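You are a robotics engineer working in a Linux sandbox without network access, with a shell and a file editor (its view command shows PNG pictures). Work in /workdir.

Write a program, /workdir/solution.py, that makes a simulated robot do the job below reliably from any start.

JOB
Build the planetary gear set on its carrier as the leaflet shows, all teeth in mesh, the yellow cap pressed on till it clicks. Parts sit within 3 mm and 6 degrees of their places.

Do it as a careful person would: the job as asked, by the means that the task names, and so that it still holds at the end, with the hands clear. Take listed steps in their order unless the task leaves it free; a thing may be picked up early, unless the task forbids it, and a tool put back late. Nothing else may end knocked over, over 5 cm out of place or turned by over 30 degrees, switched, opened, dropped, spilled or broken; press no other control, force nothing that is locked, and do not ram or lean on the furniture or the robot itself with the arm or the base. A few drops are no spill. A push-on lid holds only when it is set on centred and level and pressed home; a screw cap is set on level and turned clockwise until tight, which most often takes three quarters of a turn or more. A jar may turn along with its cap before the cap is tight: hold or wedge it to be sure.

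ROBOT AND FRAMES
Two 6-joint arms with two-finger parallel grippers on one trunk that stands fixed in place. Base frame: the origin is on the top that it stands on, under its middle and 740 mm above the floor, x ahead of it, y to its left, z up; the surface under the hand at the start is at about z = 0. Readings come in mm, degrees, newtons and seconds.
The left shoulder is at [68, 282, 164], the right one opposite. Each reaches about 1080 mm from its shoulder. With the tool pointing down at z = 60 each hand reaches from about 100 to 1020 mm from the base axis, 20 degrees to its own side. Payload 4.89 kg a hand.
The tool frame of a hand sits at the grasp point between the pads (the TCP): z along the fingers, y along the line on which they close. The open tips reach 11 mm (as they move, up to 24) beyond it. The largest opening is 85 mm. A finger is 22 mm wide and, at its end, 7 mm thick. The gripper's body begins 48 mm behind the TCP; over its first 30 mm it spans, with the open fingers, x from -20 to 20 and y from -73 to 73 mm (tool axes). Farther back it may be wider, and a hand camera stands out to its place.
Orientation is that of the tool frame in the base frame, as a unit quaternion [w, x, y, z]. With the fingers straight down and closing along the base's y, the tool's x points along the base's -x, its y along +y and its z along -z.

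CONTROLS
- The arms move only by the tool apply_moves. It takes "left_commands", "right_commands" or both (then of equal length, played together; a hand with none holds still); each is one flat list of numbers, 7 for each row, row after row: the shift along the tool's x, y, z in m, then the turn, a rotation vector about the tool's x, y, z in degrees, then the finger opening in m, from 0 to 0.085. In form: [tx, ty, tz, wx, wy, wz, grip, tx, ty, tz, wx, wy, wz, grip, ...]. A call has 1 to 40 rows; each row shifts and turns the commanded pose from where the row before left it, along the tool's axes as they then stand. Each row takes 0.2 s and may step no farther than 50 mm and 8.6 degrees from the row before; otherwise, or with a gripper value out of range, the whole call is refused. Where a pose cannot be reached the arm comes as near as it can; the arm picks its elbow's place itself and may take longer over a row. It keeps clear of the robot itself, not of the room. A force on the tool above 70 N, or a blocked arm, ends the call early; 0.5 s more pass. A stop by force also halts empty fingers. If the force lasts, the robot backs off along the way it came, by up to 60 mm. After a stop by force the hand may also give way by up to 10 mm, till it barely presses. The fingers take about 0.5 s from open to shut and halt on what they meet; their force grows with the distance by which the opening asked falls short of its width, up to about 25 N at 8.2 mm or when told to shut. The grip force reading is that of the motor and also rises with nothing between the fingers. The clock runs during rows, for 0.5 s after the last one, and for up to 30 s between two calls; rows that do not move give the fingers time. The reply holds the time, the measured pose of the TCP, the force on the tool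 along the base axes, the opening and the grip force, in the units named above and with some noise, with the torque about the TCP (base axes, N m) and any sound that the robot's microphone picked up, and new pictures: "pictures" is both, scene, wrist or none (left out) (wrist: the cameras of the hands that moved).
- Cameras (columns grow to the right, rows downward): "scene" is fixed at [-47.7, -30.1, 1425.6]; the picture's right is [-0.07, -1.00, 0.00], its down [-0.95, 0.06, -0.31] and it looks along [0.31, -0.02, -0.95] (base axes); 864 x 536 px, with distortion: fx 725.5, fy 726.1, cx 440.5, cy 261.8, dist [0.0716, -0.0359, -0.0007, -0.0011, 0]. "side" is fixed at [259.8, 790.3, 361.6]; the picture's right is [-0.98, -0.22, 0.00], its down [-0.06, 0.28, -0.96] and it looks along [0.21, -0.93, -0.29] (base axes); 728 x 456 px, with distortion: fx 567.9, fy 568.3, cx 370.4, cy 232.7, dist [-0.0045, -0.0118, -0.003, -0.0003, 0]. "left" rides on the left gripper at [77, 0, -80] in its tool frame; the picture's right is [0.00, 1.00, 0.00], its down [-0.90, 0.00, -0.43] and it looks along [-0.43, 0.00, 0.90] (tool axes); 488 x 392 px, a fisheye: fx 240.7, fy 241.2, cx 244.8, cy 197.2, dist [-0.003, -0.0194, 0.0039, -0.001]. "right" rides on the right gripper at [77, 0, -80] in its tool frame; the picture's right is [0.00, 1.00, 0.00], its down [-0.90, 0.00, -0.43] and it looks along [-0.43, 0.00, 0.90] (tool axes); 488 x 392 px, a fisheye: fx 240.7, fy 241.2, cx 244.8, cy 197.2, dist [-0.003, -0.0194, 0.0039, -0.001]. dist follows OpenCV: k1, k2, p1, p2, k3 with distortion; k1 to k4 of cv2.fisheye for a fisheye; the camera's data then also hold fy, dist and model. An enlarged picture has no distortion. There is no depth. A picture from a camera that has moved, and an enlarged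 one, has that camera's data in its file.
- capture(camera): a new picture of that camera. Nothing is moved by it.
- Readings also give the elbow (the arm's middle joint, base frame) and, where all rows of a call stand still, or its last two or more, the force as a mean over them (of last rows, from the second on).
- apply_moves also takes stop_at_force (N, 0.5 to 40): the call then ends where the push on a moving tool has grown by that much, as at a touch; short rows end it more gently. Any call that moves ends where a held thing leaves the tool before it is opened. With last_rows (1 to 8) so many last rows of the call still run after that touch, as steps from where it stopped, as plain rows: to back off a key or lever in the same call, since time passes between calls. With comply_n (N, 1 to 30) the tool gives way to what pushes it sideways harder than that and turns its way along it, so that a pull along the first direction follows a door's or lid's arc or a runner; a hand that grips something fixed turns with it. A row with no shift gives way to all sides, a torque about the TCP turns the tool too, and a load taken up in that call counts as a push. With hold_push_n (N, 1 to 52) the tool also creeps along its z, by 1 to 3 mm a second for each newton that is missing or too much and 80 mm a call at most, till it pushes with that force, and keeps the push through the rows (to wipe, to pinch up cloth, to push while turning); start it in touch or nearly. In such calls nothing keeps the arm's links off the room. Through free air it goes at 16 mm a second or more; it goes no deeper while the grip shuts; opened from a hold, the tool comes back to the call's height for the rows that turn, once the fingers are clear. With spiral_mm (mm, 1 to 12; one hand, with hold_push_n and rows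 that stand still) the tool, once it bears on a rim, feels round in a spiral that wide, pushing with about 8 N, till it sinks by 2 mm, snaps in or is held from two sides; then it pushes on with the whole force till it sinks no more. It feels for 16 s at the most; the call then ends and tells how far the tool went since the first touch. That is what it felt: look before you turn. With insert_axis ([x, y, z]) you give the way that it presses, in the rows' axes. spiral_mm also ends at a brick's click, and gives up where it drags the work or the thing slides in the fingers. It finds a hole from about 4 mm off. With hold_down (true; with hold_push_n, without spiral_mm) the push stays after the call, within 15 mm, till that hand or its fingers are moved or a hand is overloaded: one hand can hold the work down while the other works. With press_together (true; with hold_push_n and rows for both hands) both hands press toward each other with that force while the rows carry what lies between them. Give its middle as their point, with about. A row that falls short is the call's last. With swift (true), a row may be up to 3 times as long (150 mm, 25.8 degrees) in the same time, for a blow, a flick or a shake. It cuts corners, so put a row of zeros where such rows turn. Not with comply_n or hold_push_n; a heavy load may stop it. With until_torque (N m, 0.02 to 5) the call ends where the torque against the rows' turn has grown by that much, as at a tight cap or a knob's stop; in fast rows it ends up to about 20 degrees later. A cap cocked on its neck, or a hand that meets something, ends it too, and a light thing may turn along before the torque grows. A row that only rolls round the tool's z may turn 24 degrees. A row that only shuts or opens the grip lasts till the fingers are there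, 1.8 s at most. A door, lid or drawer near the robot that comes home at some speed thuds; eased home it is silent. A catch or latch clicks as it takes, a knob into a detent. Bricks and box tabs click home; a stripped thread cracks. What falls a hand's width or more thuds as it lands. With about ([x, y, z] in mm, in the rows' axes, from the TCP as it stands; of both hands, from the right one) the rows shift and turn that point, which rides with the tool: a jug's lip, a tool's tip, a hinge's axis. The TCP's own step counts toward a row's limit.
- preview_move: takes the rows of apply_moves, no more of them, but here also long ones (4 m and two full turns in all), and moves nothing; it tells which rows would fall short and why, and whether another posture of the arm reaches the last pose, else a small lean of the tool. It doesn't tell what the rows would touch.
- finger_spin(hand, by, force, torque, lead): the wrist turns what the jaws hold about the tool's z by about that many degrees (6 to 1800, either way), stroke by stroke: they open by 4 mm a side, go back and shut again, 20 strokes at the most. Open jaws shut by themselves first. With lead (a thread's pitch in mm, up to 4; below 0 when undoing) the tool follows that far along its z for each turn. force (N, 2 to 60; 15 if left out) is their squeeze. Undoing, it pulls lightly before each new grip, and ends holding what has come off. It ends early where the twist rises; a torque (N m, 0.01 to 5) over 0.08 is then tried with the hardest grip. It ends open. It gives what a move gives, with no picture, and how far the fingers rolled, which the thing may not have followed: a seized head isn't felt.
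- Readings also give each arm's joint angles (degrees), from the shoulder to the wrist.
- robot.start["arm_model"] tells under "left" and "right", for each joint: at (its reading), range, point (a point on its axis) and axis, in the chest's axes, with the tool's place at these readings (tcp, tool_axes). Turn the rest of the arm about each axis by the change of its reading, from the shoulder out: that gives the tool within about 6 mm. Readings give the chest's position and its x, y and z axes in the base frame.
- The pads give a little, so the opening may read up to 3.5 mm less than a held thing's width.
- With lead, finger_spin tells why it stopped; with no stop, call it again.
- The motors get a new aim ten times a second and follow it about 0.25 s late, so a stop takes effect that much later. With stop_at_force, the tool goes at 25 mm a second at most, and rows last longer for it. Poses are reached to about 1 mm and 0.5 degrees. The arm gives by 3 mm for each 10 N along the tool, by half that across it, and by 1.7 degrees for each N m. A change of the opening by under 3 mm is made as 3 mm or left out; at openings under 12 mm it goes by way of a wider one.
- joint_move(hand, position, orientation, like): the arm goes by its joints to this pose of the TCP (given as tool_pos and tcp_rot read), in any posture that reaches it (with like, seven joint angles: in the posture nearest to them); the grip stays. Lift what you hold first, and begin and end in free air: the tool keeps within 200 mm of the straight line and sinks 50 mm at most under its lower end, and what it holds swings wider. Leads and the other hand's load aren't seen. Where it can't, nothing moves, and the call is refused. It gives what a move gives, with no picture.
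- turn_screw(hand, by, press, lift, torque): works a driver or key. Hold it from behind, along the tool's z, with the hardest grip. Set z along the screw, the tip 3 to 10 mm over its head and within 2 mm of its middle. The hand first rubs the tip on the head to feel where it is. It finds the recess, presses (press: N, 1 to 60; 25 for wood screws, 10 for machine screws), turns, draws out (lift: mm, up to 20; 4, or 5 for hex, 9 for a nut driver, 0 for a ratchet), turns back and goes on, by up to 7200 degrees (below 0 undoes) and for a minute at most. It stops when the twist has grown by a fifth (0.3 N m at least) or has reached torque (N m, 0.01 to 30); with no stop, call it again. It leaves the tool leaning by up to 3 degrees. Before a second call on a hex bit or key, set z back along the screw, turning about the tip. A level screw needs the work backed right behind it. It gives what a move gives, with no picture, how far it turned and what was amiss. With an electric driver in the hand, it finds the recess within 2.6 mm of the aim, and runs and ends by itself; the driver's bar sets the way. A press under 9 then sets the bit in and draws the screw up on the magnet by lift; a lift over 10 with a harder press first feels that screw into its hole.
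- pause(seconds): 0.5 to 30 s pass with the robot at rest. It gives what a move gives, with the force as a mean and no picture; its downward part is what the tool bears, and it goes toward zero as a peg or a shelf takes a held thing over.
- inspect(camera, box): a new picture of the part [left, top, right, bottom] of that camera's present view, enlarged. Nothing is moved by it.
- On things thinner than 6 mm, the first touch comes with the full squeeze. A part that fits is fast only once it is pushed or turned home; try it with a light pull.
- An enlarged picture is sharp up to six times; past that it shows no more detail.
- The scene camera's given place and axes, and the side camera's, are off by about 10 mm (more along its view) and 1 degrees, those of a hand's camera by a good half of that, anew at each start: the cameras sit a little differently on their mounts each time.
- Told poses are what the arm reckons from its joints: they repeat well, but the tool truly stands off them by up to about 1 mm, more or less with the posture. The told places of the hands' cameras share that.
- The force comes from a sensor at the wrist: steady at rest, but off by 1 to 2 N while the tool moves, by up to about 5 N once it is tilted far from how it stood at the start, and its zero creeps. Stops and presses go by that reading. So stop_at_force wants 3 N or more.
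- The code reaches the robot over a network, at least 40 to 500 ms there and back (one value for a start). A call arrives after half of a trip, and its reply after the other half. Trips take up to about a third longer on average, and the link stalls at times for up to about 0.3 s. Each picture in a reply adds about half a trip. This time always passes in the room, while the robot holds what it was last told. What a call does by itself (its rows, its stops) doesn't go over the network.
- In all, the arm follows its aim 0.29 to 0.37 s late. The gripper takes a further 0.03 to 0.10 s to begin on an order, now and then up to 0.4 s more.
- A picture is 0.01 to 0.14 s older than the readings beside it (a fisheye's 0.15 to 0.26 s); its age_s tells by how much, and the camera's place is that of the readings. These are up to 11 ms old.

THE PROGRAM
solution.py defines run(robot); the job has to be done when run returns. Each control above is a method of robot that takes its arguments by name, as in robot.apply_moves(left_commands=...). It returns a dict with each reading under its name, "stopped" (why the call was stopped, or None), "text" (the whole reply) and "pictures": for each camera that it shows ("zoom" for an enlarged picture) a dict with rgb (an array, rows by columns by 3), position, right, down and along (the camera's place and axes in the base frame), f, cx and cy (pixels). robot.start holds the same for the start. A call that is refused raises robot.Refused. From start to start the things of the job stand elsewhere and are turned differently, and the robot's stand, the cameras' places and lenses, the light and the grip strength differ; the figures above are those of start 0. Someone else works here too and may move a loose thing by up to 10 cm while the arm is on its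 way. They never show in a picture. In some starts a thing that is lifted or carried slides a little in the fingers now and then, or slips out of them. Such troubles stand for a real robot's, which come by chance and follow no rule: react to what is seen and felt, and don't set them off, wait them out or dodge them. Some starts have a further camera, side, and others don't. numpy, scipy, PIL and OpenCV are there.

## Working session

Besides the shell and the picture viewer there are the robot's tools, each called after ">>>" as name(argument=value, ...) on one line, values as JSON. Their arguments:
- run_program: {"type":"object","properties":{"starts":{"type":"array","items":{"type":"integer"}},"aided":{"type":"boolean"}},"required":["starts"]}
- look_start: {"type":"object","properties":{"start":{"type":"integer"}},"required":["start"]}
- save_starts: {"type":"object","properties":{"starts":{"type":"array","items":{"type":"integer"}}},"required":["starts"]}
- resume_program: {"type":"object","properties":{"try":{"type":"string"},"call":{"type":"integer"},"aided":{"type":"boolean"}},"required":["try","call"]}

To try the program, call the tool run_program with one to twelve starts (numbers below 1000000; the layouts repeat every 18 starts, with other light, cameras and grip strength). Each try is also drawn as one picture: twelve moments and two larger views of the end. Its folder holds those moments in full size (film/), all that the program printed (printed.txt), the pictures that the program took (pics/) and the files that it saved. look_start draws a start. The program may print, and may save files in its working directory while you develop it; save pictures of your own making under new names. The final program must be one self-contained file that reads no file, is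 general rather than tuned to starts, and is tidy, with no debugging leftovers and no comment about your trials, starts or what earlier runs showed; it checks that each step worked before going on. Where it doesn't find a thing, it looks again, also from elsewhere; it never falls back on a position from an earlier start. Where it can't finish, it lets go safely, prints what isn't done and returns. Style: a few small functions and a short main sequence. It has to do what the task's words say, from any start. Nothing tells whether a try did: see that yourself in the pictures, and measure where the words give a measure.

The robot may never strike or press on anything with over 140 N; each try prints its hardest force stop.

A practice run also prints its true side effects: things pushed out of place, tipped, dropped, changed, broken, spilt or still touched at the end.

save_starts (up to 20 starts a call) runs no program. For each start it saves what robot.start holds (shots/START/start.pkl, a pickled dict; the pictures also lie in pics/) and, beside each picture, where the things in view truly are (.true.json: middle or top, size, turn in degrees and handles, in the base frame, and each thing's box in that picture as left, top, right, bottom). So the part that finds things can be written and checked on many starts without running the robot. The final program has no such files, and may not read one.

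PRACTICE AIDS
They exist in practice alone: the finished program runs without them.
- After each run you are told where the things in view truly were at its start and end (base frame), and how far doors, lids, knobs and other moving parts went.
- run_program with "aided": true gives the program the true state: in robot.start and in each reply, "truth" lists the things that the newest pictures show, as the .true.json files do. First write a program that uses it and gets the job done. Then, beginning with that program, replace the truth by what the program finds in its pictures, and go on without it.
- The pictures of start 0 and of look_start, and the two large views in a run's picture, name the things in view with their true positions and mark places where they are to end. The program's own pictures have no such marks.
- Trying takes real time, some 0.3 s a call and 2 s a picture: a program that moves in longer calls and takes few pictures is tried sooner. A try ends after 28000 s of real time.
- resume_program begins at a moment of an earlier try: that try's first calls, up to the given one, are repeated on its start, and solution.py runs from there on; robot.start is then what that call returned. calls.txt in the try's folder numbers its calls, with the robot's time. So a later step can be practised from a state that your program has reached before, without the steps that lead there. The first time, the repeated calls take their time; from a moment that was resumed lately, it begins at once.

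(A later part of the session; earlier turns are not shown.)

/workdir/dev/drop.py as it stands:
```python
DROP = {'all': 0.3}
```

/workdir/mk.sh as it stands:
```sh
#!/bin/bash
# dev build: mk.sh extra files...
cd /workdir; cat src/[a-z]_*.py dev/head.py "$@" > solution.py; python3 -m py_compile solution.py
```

```bash
cd /workdir; cat src/f_cell.py
```

```text
# ---------------------------------------------------------------- keeping track of the work place

COUNTS = {shape: sum(step[0] is shape for step in STEPS) for shape, _, _ in STEPS}
FLAT, FREE = (5, 5, 1, 1, 1, 10), (5, 5, 4, 4, 4, 10)
SURE, LIKELY = 0.5, 0.3


class Cell:
    """Both arms, and all that is known about the things in front of them."""

    def __init__(self, robot):
        self.arms = [Arm(robot, side) for side in ('left', 'right')]
        self.fixtures, self.loose, self.fitted = {}, [], {}
        self.clutter, self.decoys, self.records = np.zeros((1, 3)), [], {}

    def things(self, but=None):
        return [t for t in (*self.fixtures.values(), *self.loose, *self.fitted.values()) if t is not but]

    def obstacles(self, but=None):
        return np.vstack([self.clutter] + [thing.skin for thing in self.things(but)])

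    def levels(self, place, reach=8):
        """The heights at which something could rest within reach of a place."""
        tops = [12.0 * (abs(carry(inv(self.fixtures[BOARD].pose), place)[:2]) < BOARD.edges[:, :2].max(axis=0) + side * reach).all()
                for side in (-1, 1)]
        skin = np.vstack([thing.skin for thing in (self.fixtures[CARRIER], *self.fitted.values())])
        heights = skin[norm(skin[:, :2] - place[:2], axis=1) < reach, 2]
        return np.unique(np.r_[tops, 7 * np.round((heights + 1) / 7) - 1].round())

    def withdraw(self, but=None):
        """Takes the hands up and out of the way; tells whether they are there."""
        return all([arm.travel(arm.rest, self.obstacles()) for arm in self.arms if arm is not but and norm(arm.aim - arm.rest) > 10])

    def go(self, arm, goal, part=None, hold=None):
        """Moves one hand to a pose, with the other out of its way; a held part rides at its hold, the heavy ring slowly."""
        load = () if part is None else (carry(hold, part.shape.skin), 14 if part.shape is RING else 40)
        if not (self.withdraw(arm) and arm.travel(goal, self.obstacles(part), *load)):
            raise Trouble('a hand was held up on its way')

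    def look(self, arm, place, radius, but=None):
        return arm.look(place, radius, [t for t in self.things(but) if norm(t.middle - place) < 90 and t.shape.drums])

    def has_room(self, arm, pose):
        """Whether the open hand can be at a pose, well clear of everything."""
        hand, obstacles = Gripper(pose, 85), self.obstacles()
        return arm.can_take(pose) and hand.lowest() > 20 and hand.room(obstacles, ahead=12) > 8 and arm.wrist_room(pose, obstacles) > 10

    def overlook(self, place, distance, radius, arms=None):
        """A list with a picture of the surroundings of a place from high above, if a hand gets there."""
        for lean in (0, 15, 30, 45):
            for arm in sorted(arms or self.arms, key=lambda arm: norm(arm.base - place[:2])):
                pose = arm.viewpoint(arm.facing(place, 0) @ turn(Y, lean), place, distance, aside=0.15 * distance)
                if self.has_room(arm, pose) and arm.reaches(pose):
                    arm.grip = 85.0
                    self.go(arm, pose)
                    return [self.look(arm, place, radius) if radius < 120 else arm.look(place, radius)]
        return []

    def sweep(self, spread=0):
        """Pictures of the whole bench."""
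        places = [(470 + spread, 440 + spread), (460 + spread, 130 - spread), (150 - spread, 110 + spread), (180, 380 + spread)]
        return [picture for arm in self.arms for x, y in places
                for picture in self.overlook(np.array([x, np.copysign(y, arm.base[1]), 0.0]), 420, 200, [arm])]

    def review(self):
        """Takes the recorded pictures anew and compares them with the old ones."""
        for before in self.records.values():
            arm, pose, place, radius = before.source
            arm.grip = 85.0
            self.go(arm, pose)
            view = arm.look(place, radius, [self.fixtures[CARRIER], *self.fitted.values()])
            view.compare(before, place, carry(self.fixtures[BOARD].pose, SOCKETS))
            shot('review', view); shot('before', before)  #dev
            yield view

    def is_free(self, shape, place, spread=0.0):
        """Whether a part could have its middle at a place: on the bench, and not in the robot or in another thing."""
        x, y, _ = carry(inv(self.fixtures[LEAFLET].pose), place)
        others = [t for t in self.loose if (t.shape is RING) == (shape is RING)]
        others += [t for t in self.fitted.values() if (t.shape.hue, t.shape.period) == (shape.hue, shape.period)]
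        return not (x > 0 and abs(y) < 240 or place[0] < -60 or abs(place[1]) > 700 or norm(place[:2]) < 70
                    or any(norm(place[:2] - arm.base) < 110 for arm in self.arms)
                    or norm(self.clutter - place * (1, 1, 0), axis=1).min() < 12
                    or any(norm((t.middle - place)[:2]) < 9 + spread * max(t.shape.size, shape.size) for t in others))

    def is_possible(self, shape, pose):
        """Whether a part could be at a pose without reaching into the bench or into what has been built."""
        skin = carry(pose, shape.skin[::3])
        return (self.is_free(shape, carry(pose, shape.middle)) and skin[:, 2].min() > -4 and
                sum(t.shape.contains(*carry(inv(t.pose), skin).T).mean() for t in (self.fixtures[CARRIER], *self.fitted.values())) < 0.2)

    def trust(self, place):
        """A weight that falls each time that something at this place has turned out not to be the part."""
        return 0.7 ** sum(norm((decoy - place)[:2]) < 20 for decoy in self.decoys)

    def missing(self, shape):
        return COUNTS[shape] - sum(thing.shape is shape for thing in self.things())

    def candidates(self, views, shapes):
        """(score, shape, pose) of all that resembles a missing part of these kinds that stands upright, the surest first."""
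        found = [sighting for view in views for shape in shapes if self.missing(shape) for sighting in sightings(view, shape, self.levels)]
        return sorted(found, key=lambda sighting: -sighting[0])

    def adopt(self, candidates, least):
        for score, shape, pose in candidates:
            if score > least and self.missing(shape) and self.is_free(shape, carry(pose, shape.middle), 0.35):
                log('adopt', shape.name, '%.2f' % score, desc(pose))  #dev
                self.loose.append(Thing(shape, pose))

    def free_spot(self, near):
        """A place on the bare bench, with room all round it, that is easy to reach."""
        obstacles = self.obstacles()[::3, :2]
        spots = grid((230, -330, 0), 300 * X, 660 * Y, 20)
        room = np.array([norm(obstacles - spot[:2], axis=1).min() for spot in spots])
        reach = np.min([norm(spots[:, :2] - arm.base, axis=1) for arm in self.arms], axis=0)
        return spots[np.argmax(np.minimum(room, 100) - 0.1 * norm(spots - near, axis=1) - np.maximum(0, 330 - reach))]


def calibrate(cell, arm):
    """Finds how the hand's camera sits on its mount, and where the carrier is for this arm, from six sides."""
    carrier, views, seen = cell.fixtures[CARRIER].pose, [], []
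    middle = carry(carrier, CARRIER.middle)
    for heading, lean, roll, distance in ((0, 0, 0, 240), (-80, 10, 0, 215), (-40, -10, 15, 215),
                                          (0, 22, 0, 205), (40, 0, -15, 215), (80, -10, 0, 240)):
        cell.go(arm, arm.viewpoint(arm.facing(middle, heading) @ turn(X, roll) @ turn(Y, lean), middle, distance, 55))
        view = arm.look(middle, 105)
        score, pose = best(refind([view], CARRIER, shift(z=z) @ carrier, 25, (9, 9, 9, 3, 3, 3)) for z in (-6, 0, 6))
        log('cal %.2f' % score, desc(pose))  #dev
        if score > 0.22:
            views.append(view)
            seen.append(view.outline(CARRIER, pose)[:2])
            carrier = shift(*pose[:2, 3]) @ turn(Z, bearing_of(pose[:3, 0])) if len(views) == 1 else carrier
    if len(views) < 4:
        raise Trouble(f'the {arm.side} camera does not show the carrier well')

    def unpack(values):
        return shift(*values[:3]) @ turn(values[3:6]), nudge(carrier, np.r_[values[6:9], 0, 0, values[9]])

    def errors(values):
        mount, pose = unpack(values)
        pairs = [(View(None, view.pose @ mount, view.f, view.centre), *marks) for view, marks in zip(views, seen)]
        return np.r_[np.vstack([view.project(carry(pose, points)) - pixels for view, points, pixels in pairs]).ravel(), 3 * pose[2, 3]]

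    solution = least_squares(errors, least_squares(errors, np.zeros(10), loss='soft_l1').x, loss='cauchy')
    arm.mount, arm.carrier = unpack(solution.x)
    log('cal rms %.2f median %.2f' % (solution.fun.std(), np.median(abs(solution.fun))))  #dev
    cell.fixtures[CARRIER].pose = arm.carrier
    log('mount', arm.mount[:3, 3], spin_of(arm.mount), desc(arm.carrier))  #dev


def find_fixtures(cell, views):
    """Takes note of the carrier, of the board with the pins, and of the leaflet that stands behind them."""
    flats = [view.plan(0.4) for view in views]
    for shape in (CARRIER, BOARD, LEAFLET):
        found = [(score, pose) for view in views for score, _, pose in sightings(view, shape) if score > 0.22]
        if shape is LEAFLET:
            found = [(score, pose @ shift(y=y)) for score, pose in found for y in range(-240, 241, 20)
                     if 70 < (pose - cell.fixtures[CARRIER].pose)[0, 3] < 400]
        score, pose = best([(0, None)] + [(sum(max(0.1, slide([flat], shape, pose, 15)[0]) - 0.1 for flat in flats), pose) for _, pose in found])
        log('fixture', shape.name, '%.2f' % score, desc(pose), len(found))  #dev
        if score < 0.3:
            return
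        cell.fixtures[shape] = Thing(shape, pose)


def distinct(hints):
    """The places of (score, place) pairs, the best first, without those next to a better one."""
    places = []
    for _, place in sorted(hints, key=lambda hint: -hint[0]):
        if all(norm((place - other)[:2]) > 25 for other in places):
            places.append(place)
    return places


def survey(cell):
    """Finds the carrier, the board and the leaflet, calibrates both cameras and finds the parts."""
    views = []
    for spread in (0, 70, -50):
        if len(cell.fixtures) < 3:
            views += cell.sweep(spread)
            find_fixtures(cell, views)
    if len(cell.fixtures) < 3:
        raise Trouble('did not find the carrier, the board with the pins and the leaflet')
    for arm in cell.arms[::-1]:
        calibrate(cell, arm)
    for view in views:
        view.pose = view.pose @ view.source[0].mount
    for shape in (BOARD, LEAFLET):
        thing = cell.fixtures[shape]
        thing.pose = best(refind([view], shape, thing.pose, 20, (9, 9, 0.1, 0.1, 0.1, 2)) for view in views)[1]
        log('fixture', shape.name, desc(thing.pose))  #dev
    cell.loose = [Thing(PIN, cell.fixtures[BOARD].pose @ shift(x, y, 3)) for x, y in PIN_HOLES]
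    candidates = cell.candidates(views, COUNTS)
    cell.adopt(candidates, SURE)
    taken = np.vstack([bins(view, cell.things()) for view in views])
    taken = taken[taken[:, 0] > cell.fixtures[CARRIER].pose[0, 3] + 80]
    cell.clutter = np.vstack([WALL + cell.fixtures[LEAFLET].pose[0, 3] * X] + [taken + z * Z for z in (0, 30, 60, 90)])
    log('bins', len(taken), taken.min(axis=0, initial=9999), taken.max(axis=0, initial=-9999))  #dev
    cell.adopt(candidates, 0.35)
    for v in views: shot('sweep', v, [(t.shape, t.pose) for t in cell.things()])  #dev
    for shape in COUNTS:
        while cell.missing(shape):
            cell.loose.append(search(cell, shape, views))
    cell.records = dict(enumerate(views))


def study(cell, shape, place, possible):
    """Finds out from two sides how a part lies near a place; gives a score and the pose."""
    radius, found = shape.size + 40, [(0, None)]
    for first in cell.overlook(place, max(200, 2.6 * radius), radius):
        arm = first.source[0]
        poses = [arm.aim @ shift(*aside) for aside in (70 * Y, -70 * Y, 70 * X, -70 * X)]
        cell.go(arm, next((pose for pose in poses if cell.has_room(arm, pose) and arm.reaches(pose)), arm.aim))
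        views = [first, cell.look(arm, place, radius)]
        found += any_way(views, shape, place, cell.levels(place, shape.size), possible)
        s, p = best(found); log('study', shape.name, place, '%.2f' % s, desc(p) if s else ''); [shot('study', v, [(shape, p)] if s else []) for v in views]  #dev
    return best(found)


def news(cell, views):
    """(score, place) of whatever has turned up on the bench or on the carrier, from compared pictures."""
    above = [grid((-70, -70, z), 140 * X, 140 * Y, 4) for z in range(38, 100, 8)]
    above = [p for p in carry(cell.fixtures[CARRIER].pose, np.vstack(above)) if p[2] < 38 + 4 * len(cell.fitted)]
    places = np.vstack([grid((-60, -700, 11), 850 * X, 1400 * Y, 4), *above])
    return [(value, place) for value, place in zip(freshness(views, places), places) if value > 0.2]


def pick_out(cell, shape, views):
    """Studies the places in some pictures at which a part of this kind might lie; gives the part, or None.

    In compared pictures, it has to be something new.
    """
    def possible(pose):
        return cell.is_possible(shape, pose) and not (compared and freshness(views, carry(pose, shape.skin[::9])).mean() < 0.22)

    compared = any(view.fresh is not None for view in views)
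    hints = [(score, carry(pose, shape.middle)) for score, _, pose in cell.candidates(views, [shape]) if score > 0.2 and possible(pose)]
    if compared:
        hints += news(cell, views)
    elif shape is not RING:
        hints += [patch for view in views for patch in patches(view, shape.hue, cell.things())]
    places = distinct([(score * cell.trust(place), place) for score, place in hints if cell.is_free(shape, place, 0.25)])
    log('hints', [p.round() for p in places[:6]])  #dev
    found = [(0.22, None)]
    for place in places[:6]:
        score, pose = study(cell, shape, place, possible)
        if score:
            found.append((score * cell.trust(carry(pose, shape.middle)) ** 0.5, Thing(shape, pose, least=0.65 * score)))
        if best(found)[0] > 0.36:
            break
        cell.decoys.append(place)
    return best(found)[1]


def search(cell, shape, views):
    """Looks for a part of this kind in the pictures at hand, then all over the bench again from elsewhere."""
    part = pick_out(cell, shape, views) or pick_out(cell, shape, cell.sweep(70)) or pick_out(cell, shape, cell.sweep(-50))
    if not part:
        raise Trouble(f'found no {shape.name}')
    return part


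def recover(cell, part):
    """Finds a part that was lost sight of, by what has changed since the pictures on record were taken."""
    views, skin = list(cell.review()), carry(part.origin, part.shape.skin)
    changes = np.concatenate([view.sample(view.changed, skin) for view in views])
    log('origin changed %.2f' % np.nanmean(np.r_[changes, 1]), 'trust %.2f' % cell.trust(skin.mean(axis=0)))  #dev
    if np.nanmean(np.r_[changes, 1]) < 0.1 and cell.trust(skin.mean(axis=0)) > 0.6:
        return Thing(part.shape, part.origin, LIKELY)
    return search(cell, part.shape, views)
```

```bash
cd /workdir; cat src/g_task.py
```

```text
# ---------------------------------------------------------------- handling one part

class Load:
    """A part in a hand: the width at which the fingers have it, and its pose in the tool's frame."""

    def __init__(self, arm, part, hold):
        self.arm, self.part, self.width, self.hold = arm, part, arm.opening, hold
        self.hanging, self.recognised = tilt_of(part.pose) < 20, True

    @property
    def pose(self):
        return self.arm.pose @ self.hold

    @property
    def held(self):
        return self.arm.opening > self.width - 4

    def check(self):
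        if not self.held:
            raise Trouble(f'the {self.part.shape.name} slipped out of the fingers')

    def move(self, *poses, **options):
        """Takes the part through these poses; tells whether it got there without being stopped."""
        arrived = self.arm.move(*[pose @ inv(self.hold) for pose in poses], **options)
        self.check()
        return arrived

    def measure(self):
        """Looks at the part in the fingers, and takes note if it has slid or turned there."""
        shape, tool = self.part.shape, self.arm.pose
        view = self.arm.look(carry(self.pose, shape.middle), max(45, shape.size + 15))
        local = [View(view.rgb, inv(tool) @ view.pose, view.f, view.centre, [Gripper(np.eye(4), self.arm.opening)])]
        freedom = (0.4, 0.3, 2, 8 if shape is RING else 1, 3, 3)
        score, hold = fit(local, shape, self.hold, freedom, NARROW)
        if score < SURE or shape is RING:
            score, hold = best([(score + 0.06, hold), *self.slips(local, freedom)])
        self.recognised = score > 0.17
        moved, turned = carry(hold, shape.middle) - carry(self.hold, shape.middle), spin_of(hold @ inv(self.hold))
        log('held %.2f' % score, 'moved', moved, 'turned', turned); shot('held', view, [(shape, tool @ hold)])  #dev
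        if score > 0.25 and (shape is RING or norm(turned) > 4):
            self.hold = hold
        elif score > 0.25 and norm(moved) > 1:
            self.hold = shift(*moved) @ self.hold

    def slips(self, views, freedom):
        """(score, hold) of the ways in which the part may have slid down, or swung about the pads."""
        shape, down = self.part.shape, -self.arm.pose[2, :3] * (1, 0, 1)
        pad = shift(*carry(self.hold, Y * shape.wall + Z * carry(inv(self.hold), Z * (tip_length(self.width) - 6))))
        if shape is RING:
            swings, cost = [turn(X, angle) for angle in range(-12, 13, 4)], 0.002
        else:
            swings, cost = [turn(Y, angle) for angle in range(-56, 57, 7)], 0.008 if self.hanging else 0.001
        for drop, swing in itertools.product(range(-3, 16, 3), swings):
            score, hold = fit(views, shape, shift(*drop * down) @ pad @ swing @ inv(pad) @ self.hold, freedom, WIDE)
            yield score - cost * min(20, norm(spin_of(hold @ inv(self.hold)))), hold

    def let_go(self):
        self.part.pose = self.pose
        self.arm.set_grip(self.width + 2 * GAP)
        self.arm.move(self.arm.aim @ shift(z=-15), step=8, still=0)
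        self.arm.move(self.arm.aim @ shift(z=-50), still=2)

    def put_down(self):
        """Lowers the part, if it is still in the fingers, till it touches something, and lets go of it."""
        if self.held:
            self.arm.move(shift(z=-4 - carry(self.pose, self.part.shape.skin)[:, 2].min()) @ self.arm.aim, step=3, stop_at_force=4)
        self.let_go()


def spun(pose, period):
    """The pose at all those turns about its axis that come to the same."""
    return np.array([pose @ turn(Z, angle) for angle in np.arange(0, 360, period or 15)])


def seat_of(cell, arm, index):
    """The poses that the part of a step may take on the carrier; a gear's are those in which it meshes."""
    shape, place, _ = STEPS[index]
    seat, phases = arm.carrier @ place, []
    if shape is RING:  # It is let go just over its seat, since the inner finger would meet the carrier.
        seat = shift(z=3.5) @ seat
    for other in cell.fitted.values():
        if shape is PLANET and other.shape is RING:
            way = bearing_of(seat[:2, 3] - arm.carrier[:2, 3])
            phases.append(way + 3 * (bearing_of(other.pose[:3, 0]) + RING.period / 2 - way))
        elif shape is SUN and other.shape is PLANET:
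            way = bearing_of(other.pose[:2, 3] - seat[:2, 3])
            phases.append(2 * way - bearing_of(other.pose[:3, 0]) - PLANET.period / 2)
    if phases:
        log('phases', wrap(np.array(phases), 22.5))  #dev
        seat = shift(*seat[:3, 3]) @ turn(Z, np.degrees(np.angle(np.exp(16j * np.radians(phases)).mean())) / 16)
    return spun(seat, shape.period)


def first_grasp(cell, arms, part, targets):
    """The best grasp that its arm can reach, or None."""
    refused = []
    for arm, width, tool, pose in grasps(arms, part, targets, cell.obstacles(part)):
        if len(refused) > 25:
            break
        if not any(other is arm and norm(spin_of(inv(tool) @ turned)) < 5 for other, turned in refused):
            if arm.reaches(tool @ shift(z=-70), tool):
                part.pose = pose
                return arm, width, tool
            refused.append((arm, tool))


def parkings(cell, part):
    """Sets of poses on the bare bench for a part: upright, on its side and handy to be set upright, or else turned as it is."""
    spot, shape = cell.free_spot(part.middle), part.shape

    def resting(posture, step):
        rest = shift(*-carry(posture, shape.middle)[:2], -carry(posture, shape.skin)[:, 2].min()) @ posture
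        return np.array([shift(*spot) @ turn(Z, yaw) @ rest for yaw in range(0, 360, step)])

    yield (erect := resting(np.eye(4), 15))
    lying = resting(turn(Y, shape.side), 30) if shape.side else []
    if handy := [pose for pose in lying if next(grasps(cell.arms, Thing(shape, pose), erect, cell.obstacles(part)), None)]:
        yield np.vstack([spun(pose, 10) for pose in handy])
    yield resting(part.pose, 15)


def plan(cell, part, index):
    """How to take a part, and the poses on the bench to put it to first if it can't go straight to its seat."""
    for targets in itertools.chain([None], parkings(cell, part)):
        if grasp := first_grasp(cell, cell.arms, part, seat_of(cell, cell.arms[0], index) if targets is None else targets):
            return grasp, targets
    cell.decoys.append(part.middle)
    raise Trouble(f'found no way to take the {part.shape.name}')


def approach(cell, part, index):
    """Brings a hand before a part and measures that on the way; gives the grasp, and the poses to park it in, if any."""
    shape, radius = part.shape, max(48, part.shape.size + 20)
    (arm, width, tool), targets = plan(cell, part, index)
    log('PLAN', shape.name, desc(part.pose), '|', arm.side, desc(tool @ DOWN), 'staged' * (targets is not None))  #dev
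    views, arm.grip = [], 85.0
    for far in (True, False):
        poses = [arm.viewpoint(pose, part.middle, 165 + 1.2 * shape.size, 15) for pose in (tool, arm.facing(part.middle, 0))]
        poses.insert(1, tool @ shift(z=-130))
        cell.go(arm, next((pose for pose in poses if far and cell.has_room(arm, pose)), tool @ shift(z=-65)))
        views.insert(0, cell.look(arm, part.middle, radius, part))
        score, pose = refind(views, shape, part.pose, 15, FREE if len(views) > 1 or shape is RING else FLAT)
        log('seen %.2f' % score, desc(pose)); shot(shape.name, views[0], [(shape, pose)])  #dev
        if score < part.least:
            cell.decoys.append(part.middle)
            raise Trouble(f'the {shape.name} is not where it was')
        part.pose = upright(pose) if tilt_of(pose) < 1.5 else pose
        grasp = first_grasp(cell, [arm], part, seat_of(cell, arm, index) if targets is None else targets)
        if not grasp:
            raise Trouble(f'the {arm.side} hand cannot take the {shape.name} after all')
        _, width, tool = grasp
    return grasp, targets


def take(cell, part, arm, width, tool):
    """Closes the fingers on a part."""
    arm.grip = min(85.0, width + 2 * GAP)
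    if norm(spin_of(inv(tool) @ arm.aim)) > 4:
        cell.go(arm, tool @ shift(z=-65))
    clear = carry(inv(tool), part.skin)[:, 2].min() - tip_length(width) - 12
    arm.move(tool @ shift(z=max(clear, -60)), still=3)
    arm.settle()
    arm.move(tool, step=5, stop_at_force=6)
    if carry(inv(tool), arm.pose[:3, 3])[2] < -2:
        tips = grid((-9, -1, 0), 18 * X, 2 * Y, 4) * (1, arm.grip / 2 + 4, 0) + tip_length(width) * Z
        cell.clutter = np.vstack([cell.clutter, carry(arm.pose, tips)])
    else:
        hold = inv(arm.pose) @ part.pose
        arm.set_grip(0)
        if -4 < arm.opening - width < 3:
            offset = carry(hold, part.shape.middle)[1] + part.shape.wall
            return Load(arm, part, shift(y=-offset) @ hold)
        arm.set_grip(width + 2 * GAP)
    arm.move(arm.aim @ shift(z=-65), step=15)
    cell.decoys.append(part.middle)
    raise Trouble(f'the fingers did not get hold of the {part.shape.name}')


def bring(cell, load, targets, above):
    """Carries a part to this high over the best of its targets and measures it in the fingers; gives that target, if any."""
    arm, part = load.arm, load.part
    for _ in range(3):
        options = releases(arm, load.hold, load.width, targets, cell.obstacles(part))
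        tool = next((tool for _, tool in itertools.islice(options, 12) if arm.reaches(shift(z=above) @ tool, tool)), None)
        if tool is None:
            return None
        target, before = tool @ load.hold, load.hold
        cell.go(arm, shift(z=above) @ tool, part, load.hold)
        load.check()
        load.measure()
        if norm(spin_of(inv(before) @ load.hold)) < 8:
            break
    return target


def work_in(load, seat):
    """Lowers a part into its seat by feel, easing it to and fro where it catches; gives how high it still is."""
    def height():
        return load.pose[2, 3] - seat[2, 3]

    for radius, twist in ((0, 0), (0.7, 5), (1.4, 9), (2.2, 12)):
        if radius:
            centre = shift(z=height()) @ seat
            angles = np.linspace(0, 4 * np.pi, 25)[1:]
            ring = [shift(radius * np.cos(a), radius * np.sin(a)) @ centre @ turn(Z, twist * np.sin(1.5 * a)) for a in angles]
            load.move(*ring, centre, still=0, hold_push_n=5, insert_axis=list(-load.arm.pose[2, :3]))
            load.arm.aim = load.arm.pose
        if height() > 1.5:
            load.move(shift(z=-2) @ seat, step=3, stop_at_force=7)
        if height() > 1.5:
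            load.measure()
        log('  height %.1f' % height(), (inv(seat) @ load.pose)[:2, 3])  #dev
        if height() < 1.5 or not load.recognised:
            break
    return height()


def insert(cell, load, index):
    """Takes a held part to its seat on the carrier and lowers it there; tells whether it went in."""
    entry = STEPS[index][2]
    for _ in range(3):
        seat = bring(cell, load, seat_of(cell, load.arm, index), entry + 20)
        if seat is None or not load.recognised:
            break
        tops = [carry(t.pose, Z * t.shape.height) - seat[:3, 3] for t in cell.fitted.values() if t.shape in (PIN, SUN)]
        aside = next((np.clip(top[:2], -2, 2) for top in tops if norm(top[:2]) < 5), (0, 0))
        load.move(*[shift(*aside, z) @ seat for z in (entry + 6, entry - 5)], step=5, still=0, stop_at_force=7)
        if work_in(load, seat) < entry - 4 and load.recognised:
            return True
        load.move(shift(z=entry + 20) @ seat, step=8)
    return False


def park(cell, load, planned):
    """Puts a held part down on the bench, if it can in one of the planned poses."""
    choices = itertools.chain([planned] * (planned is not None), parkings(cell, load.part))
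    target = next((target for targets in choices if (target := bring(cell, load, targets, 25)) is not None), None)
    if target is None:
        raise Trouble(f'found no way to set the {load.part.shape.name} down')
    load.put_down()
    load.part.pose, load.part.least = target, SURE


def inspect_seat(cell, arm, index):
    """Looks from two sides for the part of a step on the axis of its seat; gives its pose there, or None, and a picture of it all."""
    shape, place, entry = STEPS[index]
    seat, middle = Thing(shape, arm.carrier @ place), carry(arm.carrier, 50 * Z)
    screens, views, arm.grip = [cell.fixtures[CARRIER], *cell.fitted.values()], [], 85.0
    heading = np.clip(arm.heading(arm.aim), -60, 60)
    for centre, radius, swing in ((seat.middle, max(50, shape.size + 15), 0), (middle, 78, -np.copysign(75, heading))):
        cell.go(arm, arm.viewpoint(arm.facing(centre, heading + swing), np.r_[centre[:2], 60], 190, 70))
        views.append(arm.look(centre, radius, screens))
    score, pose = refind(views, shape, seat.pose, 4, FREE)
    if score < SURE:
        score, pose = best(refind(views, shape, shift(z=z) @ seat.pose, 5, FREE) for z in np.arange(0, entry + 4, 3))
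    log('SEAT', shape.name, '%.2f' % score, desc(inv(seat.pose) @ pose)); [shot('seat', v, [(shape, pose)]) for v in views]  #dev
    for thing in cell.fitted.values():
        if thing.shape in (PIN, RING, PLANET) and shape in (PIN, BUSH, RING, PLANET):
            views[1].screens = [t for t in screens if t is not thing] + [Thing(shape, pose)]
            s, p = refind(views[1:], thing.shape, thing.pose, 3, (2, 2, 0.2, 0.3, 0.3, 10))
            log('     also', thing.shape.name, '%.2f' % s, desc(inv(arm.carrier) @ p))  #dev
            thing.pose = p if s > 0.4 else thing.pose
    return pose if score > LIKELY else None, views[1]


def offset(cell, index, pose):
    """How far a part is from its seat: aside, above, and tilted."""
    error = inv(cell.fixtures[CARRIER].pose @ STEPS[index][1]) @ pose
    return norm(error[:2, 3]), error[2, 3], tilt_of(error)


def check_in(cell, part):
    """Counts a part as fitted if it is in a seat for its kind."""
    for index, (shape, _, _) in enumerate(STEPS):
        aside, above, tilt = offset(cell, index, part.pose)
        if shape is part.shape and index not in cell.fitted and aside < 3.5 and above < (9 if shape is CAP else 2.5) and tilt < 5:
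            cell.loose.remove(part)
            cell.fitted[index] = part


def attempt(cell, part, index):
    """One try at a step: takes a part and puts it into its seat, or onto the bench to be taken anew."""
    (arm, width, tool), targets = approach(cell, part, index)
    aside, above, tilt = offset(cell, index, part.pose)
    load = take(cell, part, arm, width, tool)
    maybe_drop(load)  #dev
    try:
        if aside < 3 and tilt < 6 and above < STEPS[index][2] - 4:
            work_in(load, shift(z=-above) @ upright(load.pose))
        else:
            load.move(shift(z=20) @ load.pose, step=8, still=0)
            if targets is not None or not insert(cell, load, index):
                return park(cell, load, targets)
        load.let_go()
    except Trouble as trouble:
        log('TROUBLE', trouble, load.pose[:3, 3])  #dev
        load.put_down()
    pose, view = inspect_seat(cell, arm, index) if offset(cell, index, part.pose)[0] < 25 else (None, None)
    if pose is None:
        raise Trouble(f'the {part.shape.name} is not in its place')
    part.pose, part.least = pose, LIKELY
    check_in(cell, part)
    if index in cell.fitted:
        cell.records[CARRIER] = view


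def install(cell, index):
    """Tries till the part of a step is seen to sit in its place; after a setback, it looks for the part anew."""
    shape = STEPS[index][0]
    for _ in range(10):
        if index in cell.fitted:
            return
        parts = [thing for thing in cell.loose if thing.shape is shape]
        part = min(parts, key=lambda part: offset(cell, index, part.pose)[0] / cell.trust(part.middle) ** 4)
        try:
            attempt(cell, part, index)
        except Trouble as trouble:
            log('TROUBLE', trouble, part.middle)  #dev
            cell.loose.remove(part)
            cell.loose.append(recover(cell, part))
            check_in(cell, cell.loose[-1])
    if index not in cell.fitted:
        raise Trouble(f'could not fit the {shape.name}')


def press_cap(cell):
    """Presses on the cap with the shut fingers, till it has clicked and is down."""
    top = carry(cell.fitted[len(STEPS) - 1].pose, CAP.height * Z)
    arm = min(cell.arms, key=lambda arm: norm(arm.pose[:3, 3] - top))
    home = arm.facing(np.r_[top[:2], STEPS[-1][1][2, 3] + CAP.height + tip_length(0)], 0)
    arm.grip = 0.0
    cell.go(arm, shift(z=25) @ home)
    for force in (25, 40):
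        arm.move(shift(z=-15) @ home, step=3, stop_at_force=force)
        above, clicked = arm.pose[2, 3] - home[2, 3], any(hand.clicked for hand in cell.arms)
        log('PRESS', force, '%.1f' % above, clicked)  #dev
        arm.move(shift(z=25) @ home)
        if clicked and abs(above) < 2.5:
            return
    raise Trouble('the cap is not down' if abs(above) > 2.5 else 'the cap is down, but no click was heard')


def run(robot):
    robot = resumed(robot)  #dev
    cell = Cell(robot)
    try:
        first = restore(cell)  #dev
        if first is None:  #dev
            survey(cell)
        for index in range(first or 0, len(STEPS)):
            dump(cell, index)  #dev
            install(cell, index)
        dump(cell, len(STEPS))  #dev
        press_cap(cell)
        print('The gear set is built.')
    except (Trouble, robot.Refused) as trouble:
        left = [shape.name for index, (shape, _, _) in enumerate(STEPS) if index not in cell.fitted]
        print(f'Not done: {trouble}. Still to be fitted: {", ".join(left) or "nothing, but the cap has to be pressed on"}.')
    if not cell.withdraw():
        print('A hand could not be taken clear.')
```

```bash
cd /workdir; cat dev/p3.py; echo -----; cat dev/o9.py; echo ----; cat dev/o.py; echo ----; cat dev/o3.py; echo; cat dev/rep.sh; cat dev/ed.py
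```

```text
exec(open('/workdir/dev/o9.py').read().split("if __name__")[0])
def reviews(run):
    L=open(run+'/log.txt').read().split('\n'); st=0; cur=[]
    for l in L:
        if l.startswith('STEP'): st=int(l.split()[1])
        m=re.search(r'shot (p\d+_(review|before))',l)
        if m: cur.append(run+'/'+m[1]+'.pkl')
        elif l.startswith(('hints','origin')) and cur: yield st,cur; cur=[]
def compared(c,fs):
    V=[]
    for a,b in zip(fs[::2],fs[1::2]):
        v,o=rd(a)[0],rd(b)[0]; z=50 if v.eye[2]<300 else 0
        v.compare(o,v.ground(np.array([244,244]),z),carry(c.fixtures[BOARD].pose,SOCKETS)); V.append(v)
    return V
if __name__=='__main__':
  for run,n in (('runs/019_start15',1),('runs/019_start4',2)):
    for st,fs in list(reviews(run))[:n]:
        c=full(run,st); part=min([t for t in c.loose if t.shape is STEPS[st][0]],key=lambda t:offset(c,st,t.pose)[0])
        V=compared(c,fs); t=time.time()
        print(run,st,[(t.shape.name[:3],round(np.nanmean(np.concatenate([v.sample(v.changed,t.skin) for v in V])),2)) for t in [part]+c.loose])
        c.loose.remove(part); H=news(c,V); D=distinct(H)
        print('  ',[('%.2f'%[s for s,q in H if q is p][0],p.round().tolist()) for p in D[:6]],'%.1fs'%(time.time()-t))
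        print('  ',[('%.2f'%s,'%.2f'%freshness(V,carry(p,part.shape.skin[::9])).mean(),p[:3,3].round().tolist()) for s,_,p in c.candidates(V,[part.shape])[:5]],'%.1fs'%(time.time()-t))
  k=[i for i,v in enumerate(V) if v.shows(v.project(np.array([455,139,5])))]+[8]
  cv2.imwrite('v/a.png',np.vstack([np.hstack([V[i].rgb[:,:,::-1] for i in k]),np.hstack([np.dstack([V[i].changed*120,V[i].fresh*255,V[i].fresh*255]).astype(np.uint8) for i in k])]))
-----
exec(open('/workdir/dev/o3.py').read().split("if __name__")[0])
class R:
    start=pickle.load(open('/workdir/shots/0/start.pkl','rb'))
def full(run,i):
    c=cell_of(run,i); c.arms=[Arm(R,s) for s in ('left','right')]; c.decoys=[]
    for a,d in zip(c.arms,state(run,i)['arms']): a.carrier=np.array(d['carrier']); a.reaches=lambda *p:True
    c.clutter=WALL + c.fixtures[LEAFLET].pose[0, 3] * X
    return c
def chain(c,part,i):
    for k in range(4):
        t=time.time()
        try: (arm,w,tool),T=plan(c,part,i)
        except Trouble as e: print('   ',e,'%.1fs'%(time.time()-t)); return
        hold=inv(tool)@part.pose
        print('   ',desc(part.pose),'|',arm.side,w,desc(tool@DOWN),'lean %.0f'%(180-tilt_of(hold)),'staged'*(T is not None),'%.1fs'%(time.time()-t))
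        if T is None: return
        part.pose=next(releases(arm,hold,w,T,c.obstacles(part)))[1]@hold
if __name__=='__main__':
    c=full('runs/017_start4',13); part=[t for t in c.loose if t.shape is SUN][0]; chain(c,part,13)
    for sh,i,tilts in ((RING,8,[0]),(PIN,0,[90]),(BUSH,4,[99,180]),(PLANET,9,[90,180]),(SUN,13,[109]),(BEARING,15,[90]),(CAP,16,[90,180])):
        for tl in tilts:
            for yaw in (0,180):
                c=full('runs/015_start9',i); part=[t for t in c.loose if t.shape is sh][0]
                p=turn(Z,yaw)@turn(Y,tl); part.pose=shift(*c.free_spot(np.array([560,-100,0])))@shift(z=-carry(p,sh.skin)[:,2].min())@p
                print(sh.name,tl,yaw); chain(c,part,i)
----
import glob, pickle, sys, re, os, time
exec(''.join(open(f).read() for f in sorted(glob.glob('/workdir/src/[a-z]_*.py'))))
exec(open('/workdir/dev/head.py').read())
def log(*a): print(*a)
KIND = {s.name: s for s in list(globals().values()) if isinstance(s, Shape)}
def shot(*a, **k): pass
def rd(f):
    d = pickle.load(open(f, 'rb')); sc = []
    for n, p in d['screens']:
        if n == 'hand':
            g = Gripper.__new__(Gripper); vars(g).update(p); sc.append(g)
        else: sc.append(Thing(KIND[n], p))
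    v = View(cv2.imdecode(d['jpg'], 1)[:, :, ::-1].copy(), d['pose'], d['f'], d['centre'], sc)
    return v, [(KIND[n], p) for n, p in d['items']]
def state(run, i):
    g = {}; exec(open(f'{run}/state_{i:02d}.txt').read(), g); return g['STATE']
def draw(v, items):
    im = v.rgb[:, :, ::-1].copy()
    for sh, pose in items:
        for u in v.outline(sh, pose, True)[1]:
            if np.abs(u).max() < 5000: cv2.circle(im, tuple(np.round(u * 16).astype(int)), 12, (255, 0, 255), -1, cv2.LINE_AA, 4)
    return im
sys.path.insert(0, '/workdir')
from mont import mont
----
exec(open('/workdir/dev/o.py').read())
class FakeCell(Cell):
    def __init__(s): s.arms=[]; s.fixtures={}; s.loose=[]; s.fitted={}; s.bumps=[np.zeros((1,3))]
def cell_of(run,i):
    c=FakeCell(); st=state(run,i); T=lambda n,p: Thing(KIND[n],np.array(p))
    c.fixtures={KIND[n]:T(n,p) for n,p in st['fixtures']}; c.loose=[T(*t) for t in st['loose']]; c.fitted={k:T(*t) for k,t in st['fitted'].items()}
    return c
if __name__=='__main__':
  for run,sh,true,pat,i in [('runs/015_start4',SUN,(552,296),'sweep',0),('runs/015_start4',SUN,(552,296),'search',13),('runs/015_start13',SUN,(262,439),'search',13),('runs/015_start2',BUSH,(333,408),'sweep',0)]:
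    c=cell_of(run,i); c.loose=[t for t in c.loose if not (t.shape is sh and tilt_of(t.pose)>50)]
    fs=sorted(glob.glob(f'{run}/p*_{pat}.pkl')); fs=fs[1:9] if pat=='search' else fs
    t=time.time(); H=[(s,p) for s,_,p in c.candidates([rd(f)[0] for f in fs],[sh]) if c.is_free(sh,p)]
    print(run,sh.name,len(H),'%.1fs'%(time.time()-t))
    for k,(s,p) in enumerate(H):
        ok=norm(carry(p,sh.middle)[:2]-true)<25
        if k<6 or ok: print('  ',k,'%.2f'%s,carry(p,sh.middle).round(),'%.0f'%tilt_of(p),'TRUE'*ok.item())

#!/bin/bash
# short report of runs
for d in "$@"; do echo "== $d $(tail -1 $d/printed.txt | cut -c1-100)"; grep -n 'STEP\|^DROP\|leant\|blocked\|TROUBLE\|^study\|^hints\|PRESS\|staged\|left the tool\|shot p.*_study\|^held .* \(-\?[3-9]\|1[0-9]\)\.[0-9]* *\] turned' $d/log.txt | sed 's/  */ /g;s/array//g;s/\.\([],)]\)/\1/g;s/\.0\([],]\)/\1/g' | awk '/STEP/{st=$2; next} /shot p/{if(p){sub(/.*shot /,""); print "       ",$0}; p=0; next} {p=/study/; print "  s" st, $0}' | sed "s/miss.*open/open/;s/stopped in row \([0-9]*\).*left the tool.*/SLIP row \1/;s/TROUBLE/T/;s/[()']//g;s/planet pin/pin/g;s/flanged //g" | cut -c1-150 | tail -n +${S:-1} | head -${N:-24}; done
def sub(f,a,b):
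    f='/workdir/src/'+f; s=open(f).read(); assert s.count(a)==1,(f,a,s.count(a)); open(f,'w').write(s.replace(a,b))
def cut(f,a,b,new):
    f='/workdir/src/'+f; s=open(f).read(); i=s.index(a); j=s.index(b,i) if b else len(s); open(f,'w').write(s[:i]+new+s[j:])
```

```bash
cd /workdir; sed -i '1s/.split("if __name__")\[0\]/.rsplit("if __name__",1)[0]/' dev/p3.py; head -1 dev/p3.py; time python3 dev/p3.py
```

```text
exec(open('/workdir/dev/o9.py').read().rsplit("if __name__",1)[0])
runs/019_start15 2 [('pin', np.float64(0.71)), ('pin', np.float64(0.71)), ('pin', np.float64(0.02)), ('cap', np.float64(0.0)), ('bea', np.float64(0.01)), ('car', np.float64(0.0)), ('bus', np.float64(0.04)), ('bus', np.float64(0.02)), ('bus', np.float64(0.02)), ('rin', np.float64(0.0)), ('pla', np.float64(0.01)), ('pla', np.float64(0.0)), ('pla', np.float64(0.0)), ('pla', np.float64(0.0)), ('sun', np.float64(0.02)), ('bus', np.float64(0.0))]
   [('0.69', [350.0, 7.0, 38.0]), ('0.49', [427.0, 3.0, 38.0]), ('0.47', [388.0, 42.0, 38.0]), ('0.29', [435.0, 293.0, 11.0]), ('0.26', [431.0, 245.0, 11.0]), ('0.25', [427.0, 193.0, 11.0])] 0.3s
   [('0.88', '0.00', [426.0, 348.0, 12.0]), ('0.88', '0.00', [428.0, -190.0, 0.0]), ('0.88', '0.12', [424.0, 183.0, 12.0]), ('0.83', '0.01', [340.0, 130.0, 0.0]), ('0.76', '0.01', [360.0, 253.0, 12.0])] 5.5s
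runs/019_start4 2 [('pin', np.float64(0.7)), ('pin', np.float64(0.7)), ('pin', np.float64(0.0)), ('bea', np.float64(0.0)), ('cap', np.float64(0.09)), ('car', np.float64(0.0)), ('bus', np.float64(0.01)), ('rin', np.float64(0.0)), ('bus', np.float64(0.01)), ('bus', np.float64(0.0)), ('bus', np.float64(0.02)), ('pla', np.float64(0.0)), ('pla', np.float64(0.01)), ('pla', np.float64(0.0)), ('pla', np.float64(0.0)), ('sun', np.float64(0.01))]
   [('0.93', [343.0, 118.0, 11.0]), ('0.81', [367.0, 130.0, 11.0]), ('0.46', [388.0, 44.0, 38.0]), ('0.41', [423.0, -3.0, 46.0])] 0.3s
   [('0.87', '0.09', [426.0, 182.0, 12.0]), ('0.84', '0.00', [428.0, -189.0, 0.0]), ('0.81', '0.01', [396.0, 139.0, 0.0]), ('0.81', '0.00', [247.0, 301.0, 0.0]), ('0.78', '0.00', [426.0, 349.0, 12.0])] 5.4s
runs/019_start4 3 [('pin', np.float64(0.61)), ('pin', np.float64(0.61)), ('bea', np.float64(0.0)), ('cap', np.float64(0.14)), ('car', np.float64(0.0)), ('bus', np.float64(0.01)), ('rin', np.float64(0.0)), ('bus', np.float64(0.01)), ('bus', np.float64(0.0)), ('bus', np.float64(0.01)), ('pla', np.float64(0.01)), ('pla', np.float64(0.01)), ('pla', np.float64(0.0)), ('pla', np.float64(0.0)), ('sun', np.float64(0.0))]
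   [('0.80', [443.0, 142.0, 11.0]), ('0.69', [467.0, 130.0, 11.0]), ('0.49', [388.0, 44.0, 38.0]), ('0.41', [423.0, -3.0, 46.0]), ('0.40', [342.0, -3.0, 46.0]), ('0.24', [427.0, 193.0, 11.0])] 0.4s
   [('0.88', '0.09', [425.0, 182.0, 12.0]), ('0.85', '0.00', [429.0, -188.0, 0.0]), ('0.82', '0.00', [248.0, 301.0, 0.0]), ('0.79', '0.02', [395.0, 138.0, 0.0]), ('0.76', '0.01', [340.0, -7.0, 6.0])] 5.4s
real	0m19.676s
user	0m19.027s
sys	0m0.646s
```

```bash
cd /workdir; echo "DROP = {'all': 0.25}" > dev/drop.py; ./mk.sh dev/drop.py
```

```text
(no output)
```

>>> run_program(starts=[15,4], aided=true)

```text
start 15: the program ran to its end; ended at 3256 s after 1340 calls; force stops 0; side effects: none; picture: runs/020_start15/film.png
truly, at the start (base frame, mm): planet pin middle [427.0, 346.0, 26.0], turned -90.0 degrees; flanged bush middle [489.0, 371.0, 9.0], turned -87.0 degrees; planet gear middle [319.0, -264.0, 11.0], turned -59.0 degrees; planet pin middle [427.0, 292.0, 26.0], turned -90.0 degrees; flanged bush middle [358.0, 258.0, 24.0], turned -90.0 degrees; planet gear middle [195.0, 77.0, 11.0], turned 109.0 degrees; planet pin middle [427.0, 238.0, 26.0], turned -90.0 degrees; flanged bush middle [250.0, 182.0, 12.0], turned 134.0 degrees; planet gear middle [288.0, -130.0, 11.0], turned -92.0 degrees; planet pin middle [427.0, 184.0, 26.0], turned -90.0 degrees; flanged bush middle [337.0, 128.0, 12.0], turned 19.0 degrees; planet gear middle [365.0, -135.0, 11.0], turned 0.0 degrees; ring gear middle [259.0, -413.0, 9.0], turned 154.0 degrees; sun gear middle [269.0, 94.0, 36.0], turned 81.0 degrees; carrier plate middle [470.0, -190.0, 13.0], turned -90.0 degrees; ball bearing middle [533.0, 70.0, 5.0], turned 45.0 degrees
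truly, at the end (base frame, mm): planet pin middle [385.0, -40.0, 46.0], turned -124.0 degrees; flanged bush middle [385.0, -39.0, 46.0], turned -91.0 degrees; planet gear middle [385.0, -40.0, 48.0], turned -30.0 degrees; planet pin middle [345.0, 0.0, 46.0], turned -124.0 degrees; flanged bush middle [345.0, 0.0, 46.0], turned -100.0 degrees; planet gear middle [384.0, 41.0, 48.0], turned 102.0 degrees; planet pin middle [385.0, 40.0, 46.0], turned -125.0 degrees; flanged bush middle [385.0, 40.0, 46.0], turned 140.0 degrees; planet gear middle [345.0, 0.0, 48.0], turned -76.0 degrees; planet pin middle [425.0, 0.0, 46.0], turned -101.0 degrees; flanged bush middle [425.0, 0.0, 46.0], turned 65.0 degrees; planet gear middle [425.0, 1.0, 48.0], turned 14.0 degrees; ring gear middle [385.0, 1.0, 39.0], turned -149.0 degrees; sun gear middle [385.0, 0.0, 60.0], turned 88.0 degrees; carrier plate middle [384.0, 1.0, 62.0], turned -90.0 degrees; ball bearing middle [385.0, 0.0, 70.0], turned 44.0 degrees
Not done: a hand was held up on its way. Still to be fitted: cap.
A hand could not be taken clear.

start 4: the program ran to its end; ended at 1944 s after 956 calls; force stops 0; side effects: none; picture: runs/020_start4/film.png
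truly, at the start (base frame, mm): planet pin middle [427.0, 346.0, 26.0], turned -90.0 degrees; flanged bush middle [300.0, 268.0, 24.0], turned 119.0 degrees; planet gear middle [253.0, -37.0, 11.0], turned -105.0 degrees; planet pin middle [427.0, 292.0, 26.0], turned -90.0 degrees; flanged bush middle [396.0, 137.0, 12.0], turned -99.0 degrees; planet gear middle [276.0, -155.0, 11.0], turned 134.0 degrees; planet pin middle [427.0, 238.0, 26.0], turned -90.0 degrees; flanged bush middle [250.0, 297.0, 12.0], turned 52.0 degrees; planet gear middle [147.0, 34.0, 11.0], turned -50.0 degrees; planet pin middle [427.0, 184.0, 26.0], turned -90.0 degrees; flanged bush middle [494.0, 49.0, 12.0], turned 143.0 degrees; planet gear middle [140.0, -216.0, 11.0], turned 162.0 degrees; ring gear middle [231.0, -369.0, 9.0], turned 104.0 degrees; sun gear middle [552.0, 296.0, 18.0], turned 108.0 degrees; carrier plate middle [470.0, -190.0, 13.0], turned -90.0 degrees; ball bearing middle [549.0, -14.0, 5.0], turned -86.0 degrees
truly, at the end (base frame, mm): planet pin middle [385.0, -40.0, 46.0], turned -146.0 degrees; flanged bush middle [345.0, 1.0, 46.0], turned 104.0 degrees; planet gear middle [425.0, -1.0, 48.0], turned -122.0 degrees; planet pin middle [345.0, 0.0, 46.0], turned -142.0 degrees; flanged bush middle [385.0, 40.0, 46.0], turned -97.0 degrees; planet gear middle [385.0, 40.0, 48.0], turned 147.0 degrees; planet pin middle [385.0, 40.0, 46.0], turned -120.0 degrees; flanged bush middle [384.0, -40.0, 46.0], turned 29.0 degrees; planet gear middle [345.0, 0.0, 48.0], turned -33.0 degrees; planet pin middle [425.0, 0.0, 46.0], turned -102.0 degrees; flanged bush middle [425.0, 0.0, 46.0], turned 126.0 degrees; planet gear middle [385.0, -40.0, 48.0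], turned 149.0 degrees; ring gear middle [385.0, 0.0, 39.0], turned 113.0 degrees; sun gear middle [385.0, 0.0, 60.0], turned -2.0 degrees; carrier plate middle [385.0, 0.0, 62.0], turned -91.0 degrees; ball bearing middle [385.0, 0.0, 70.0], turned -88.0 degrees
The gear set is built.
```

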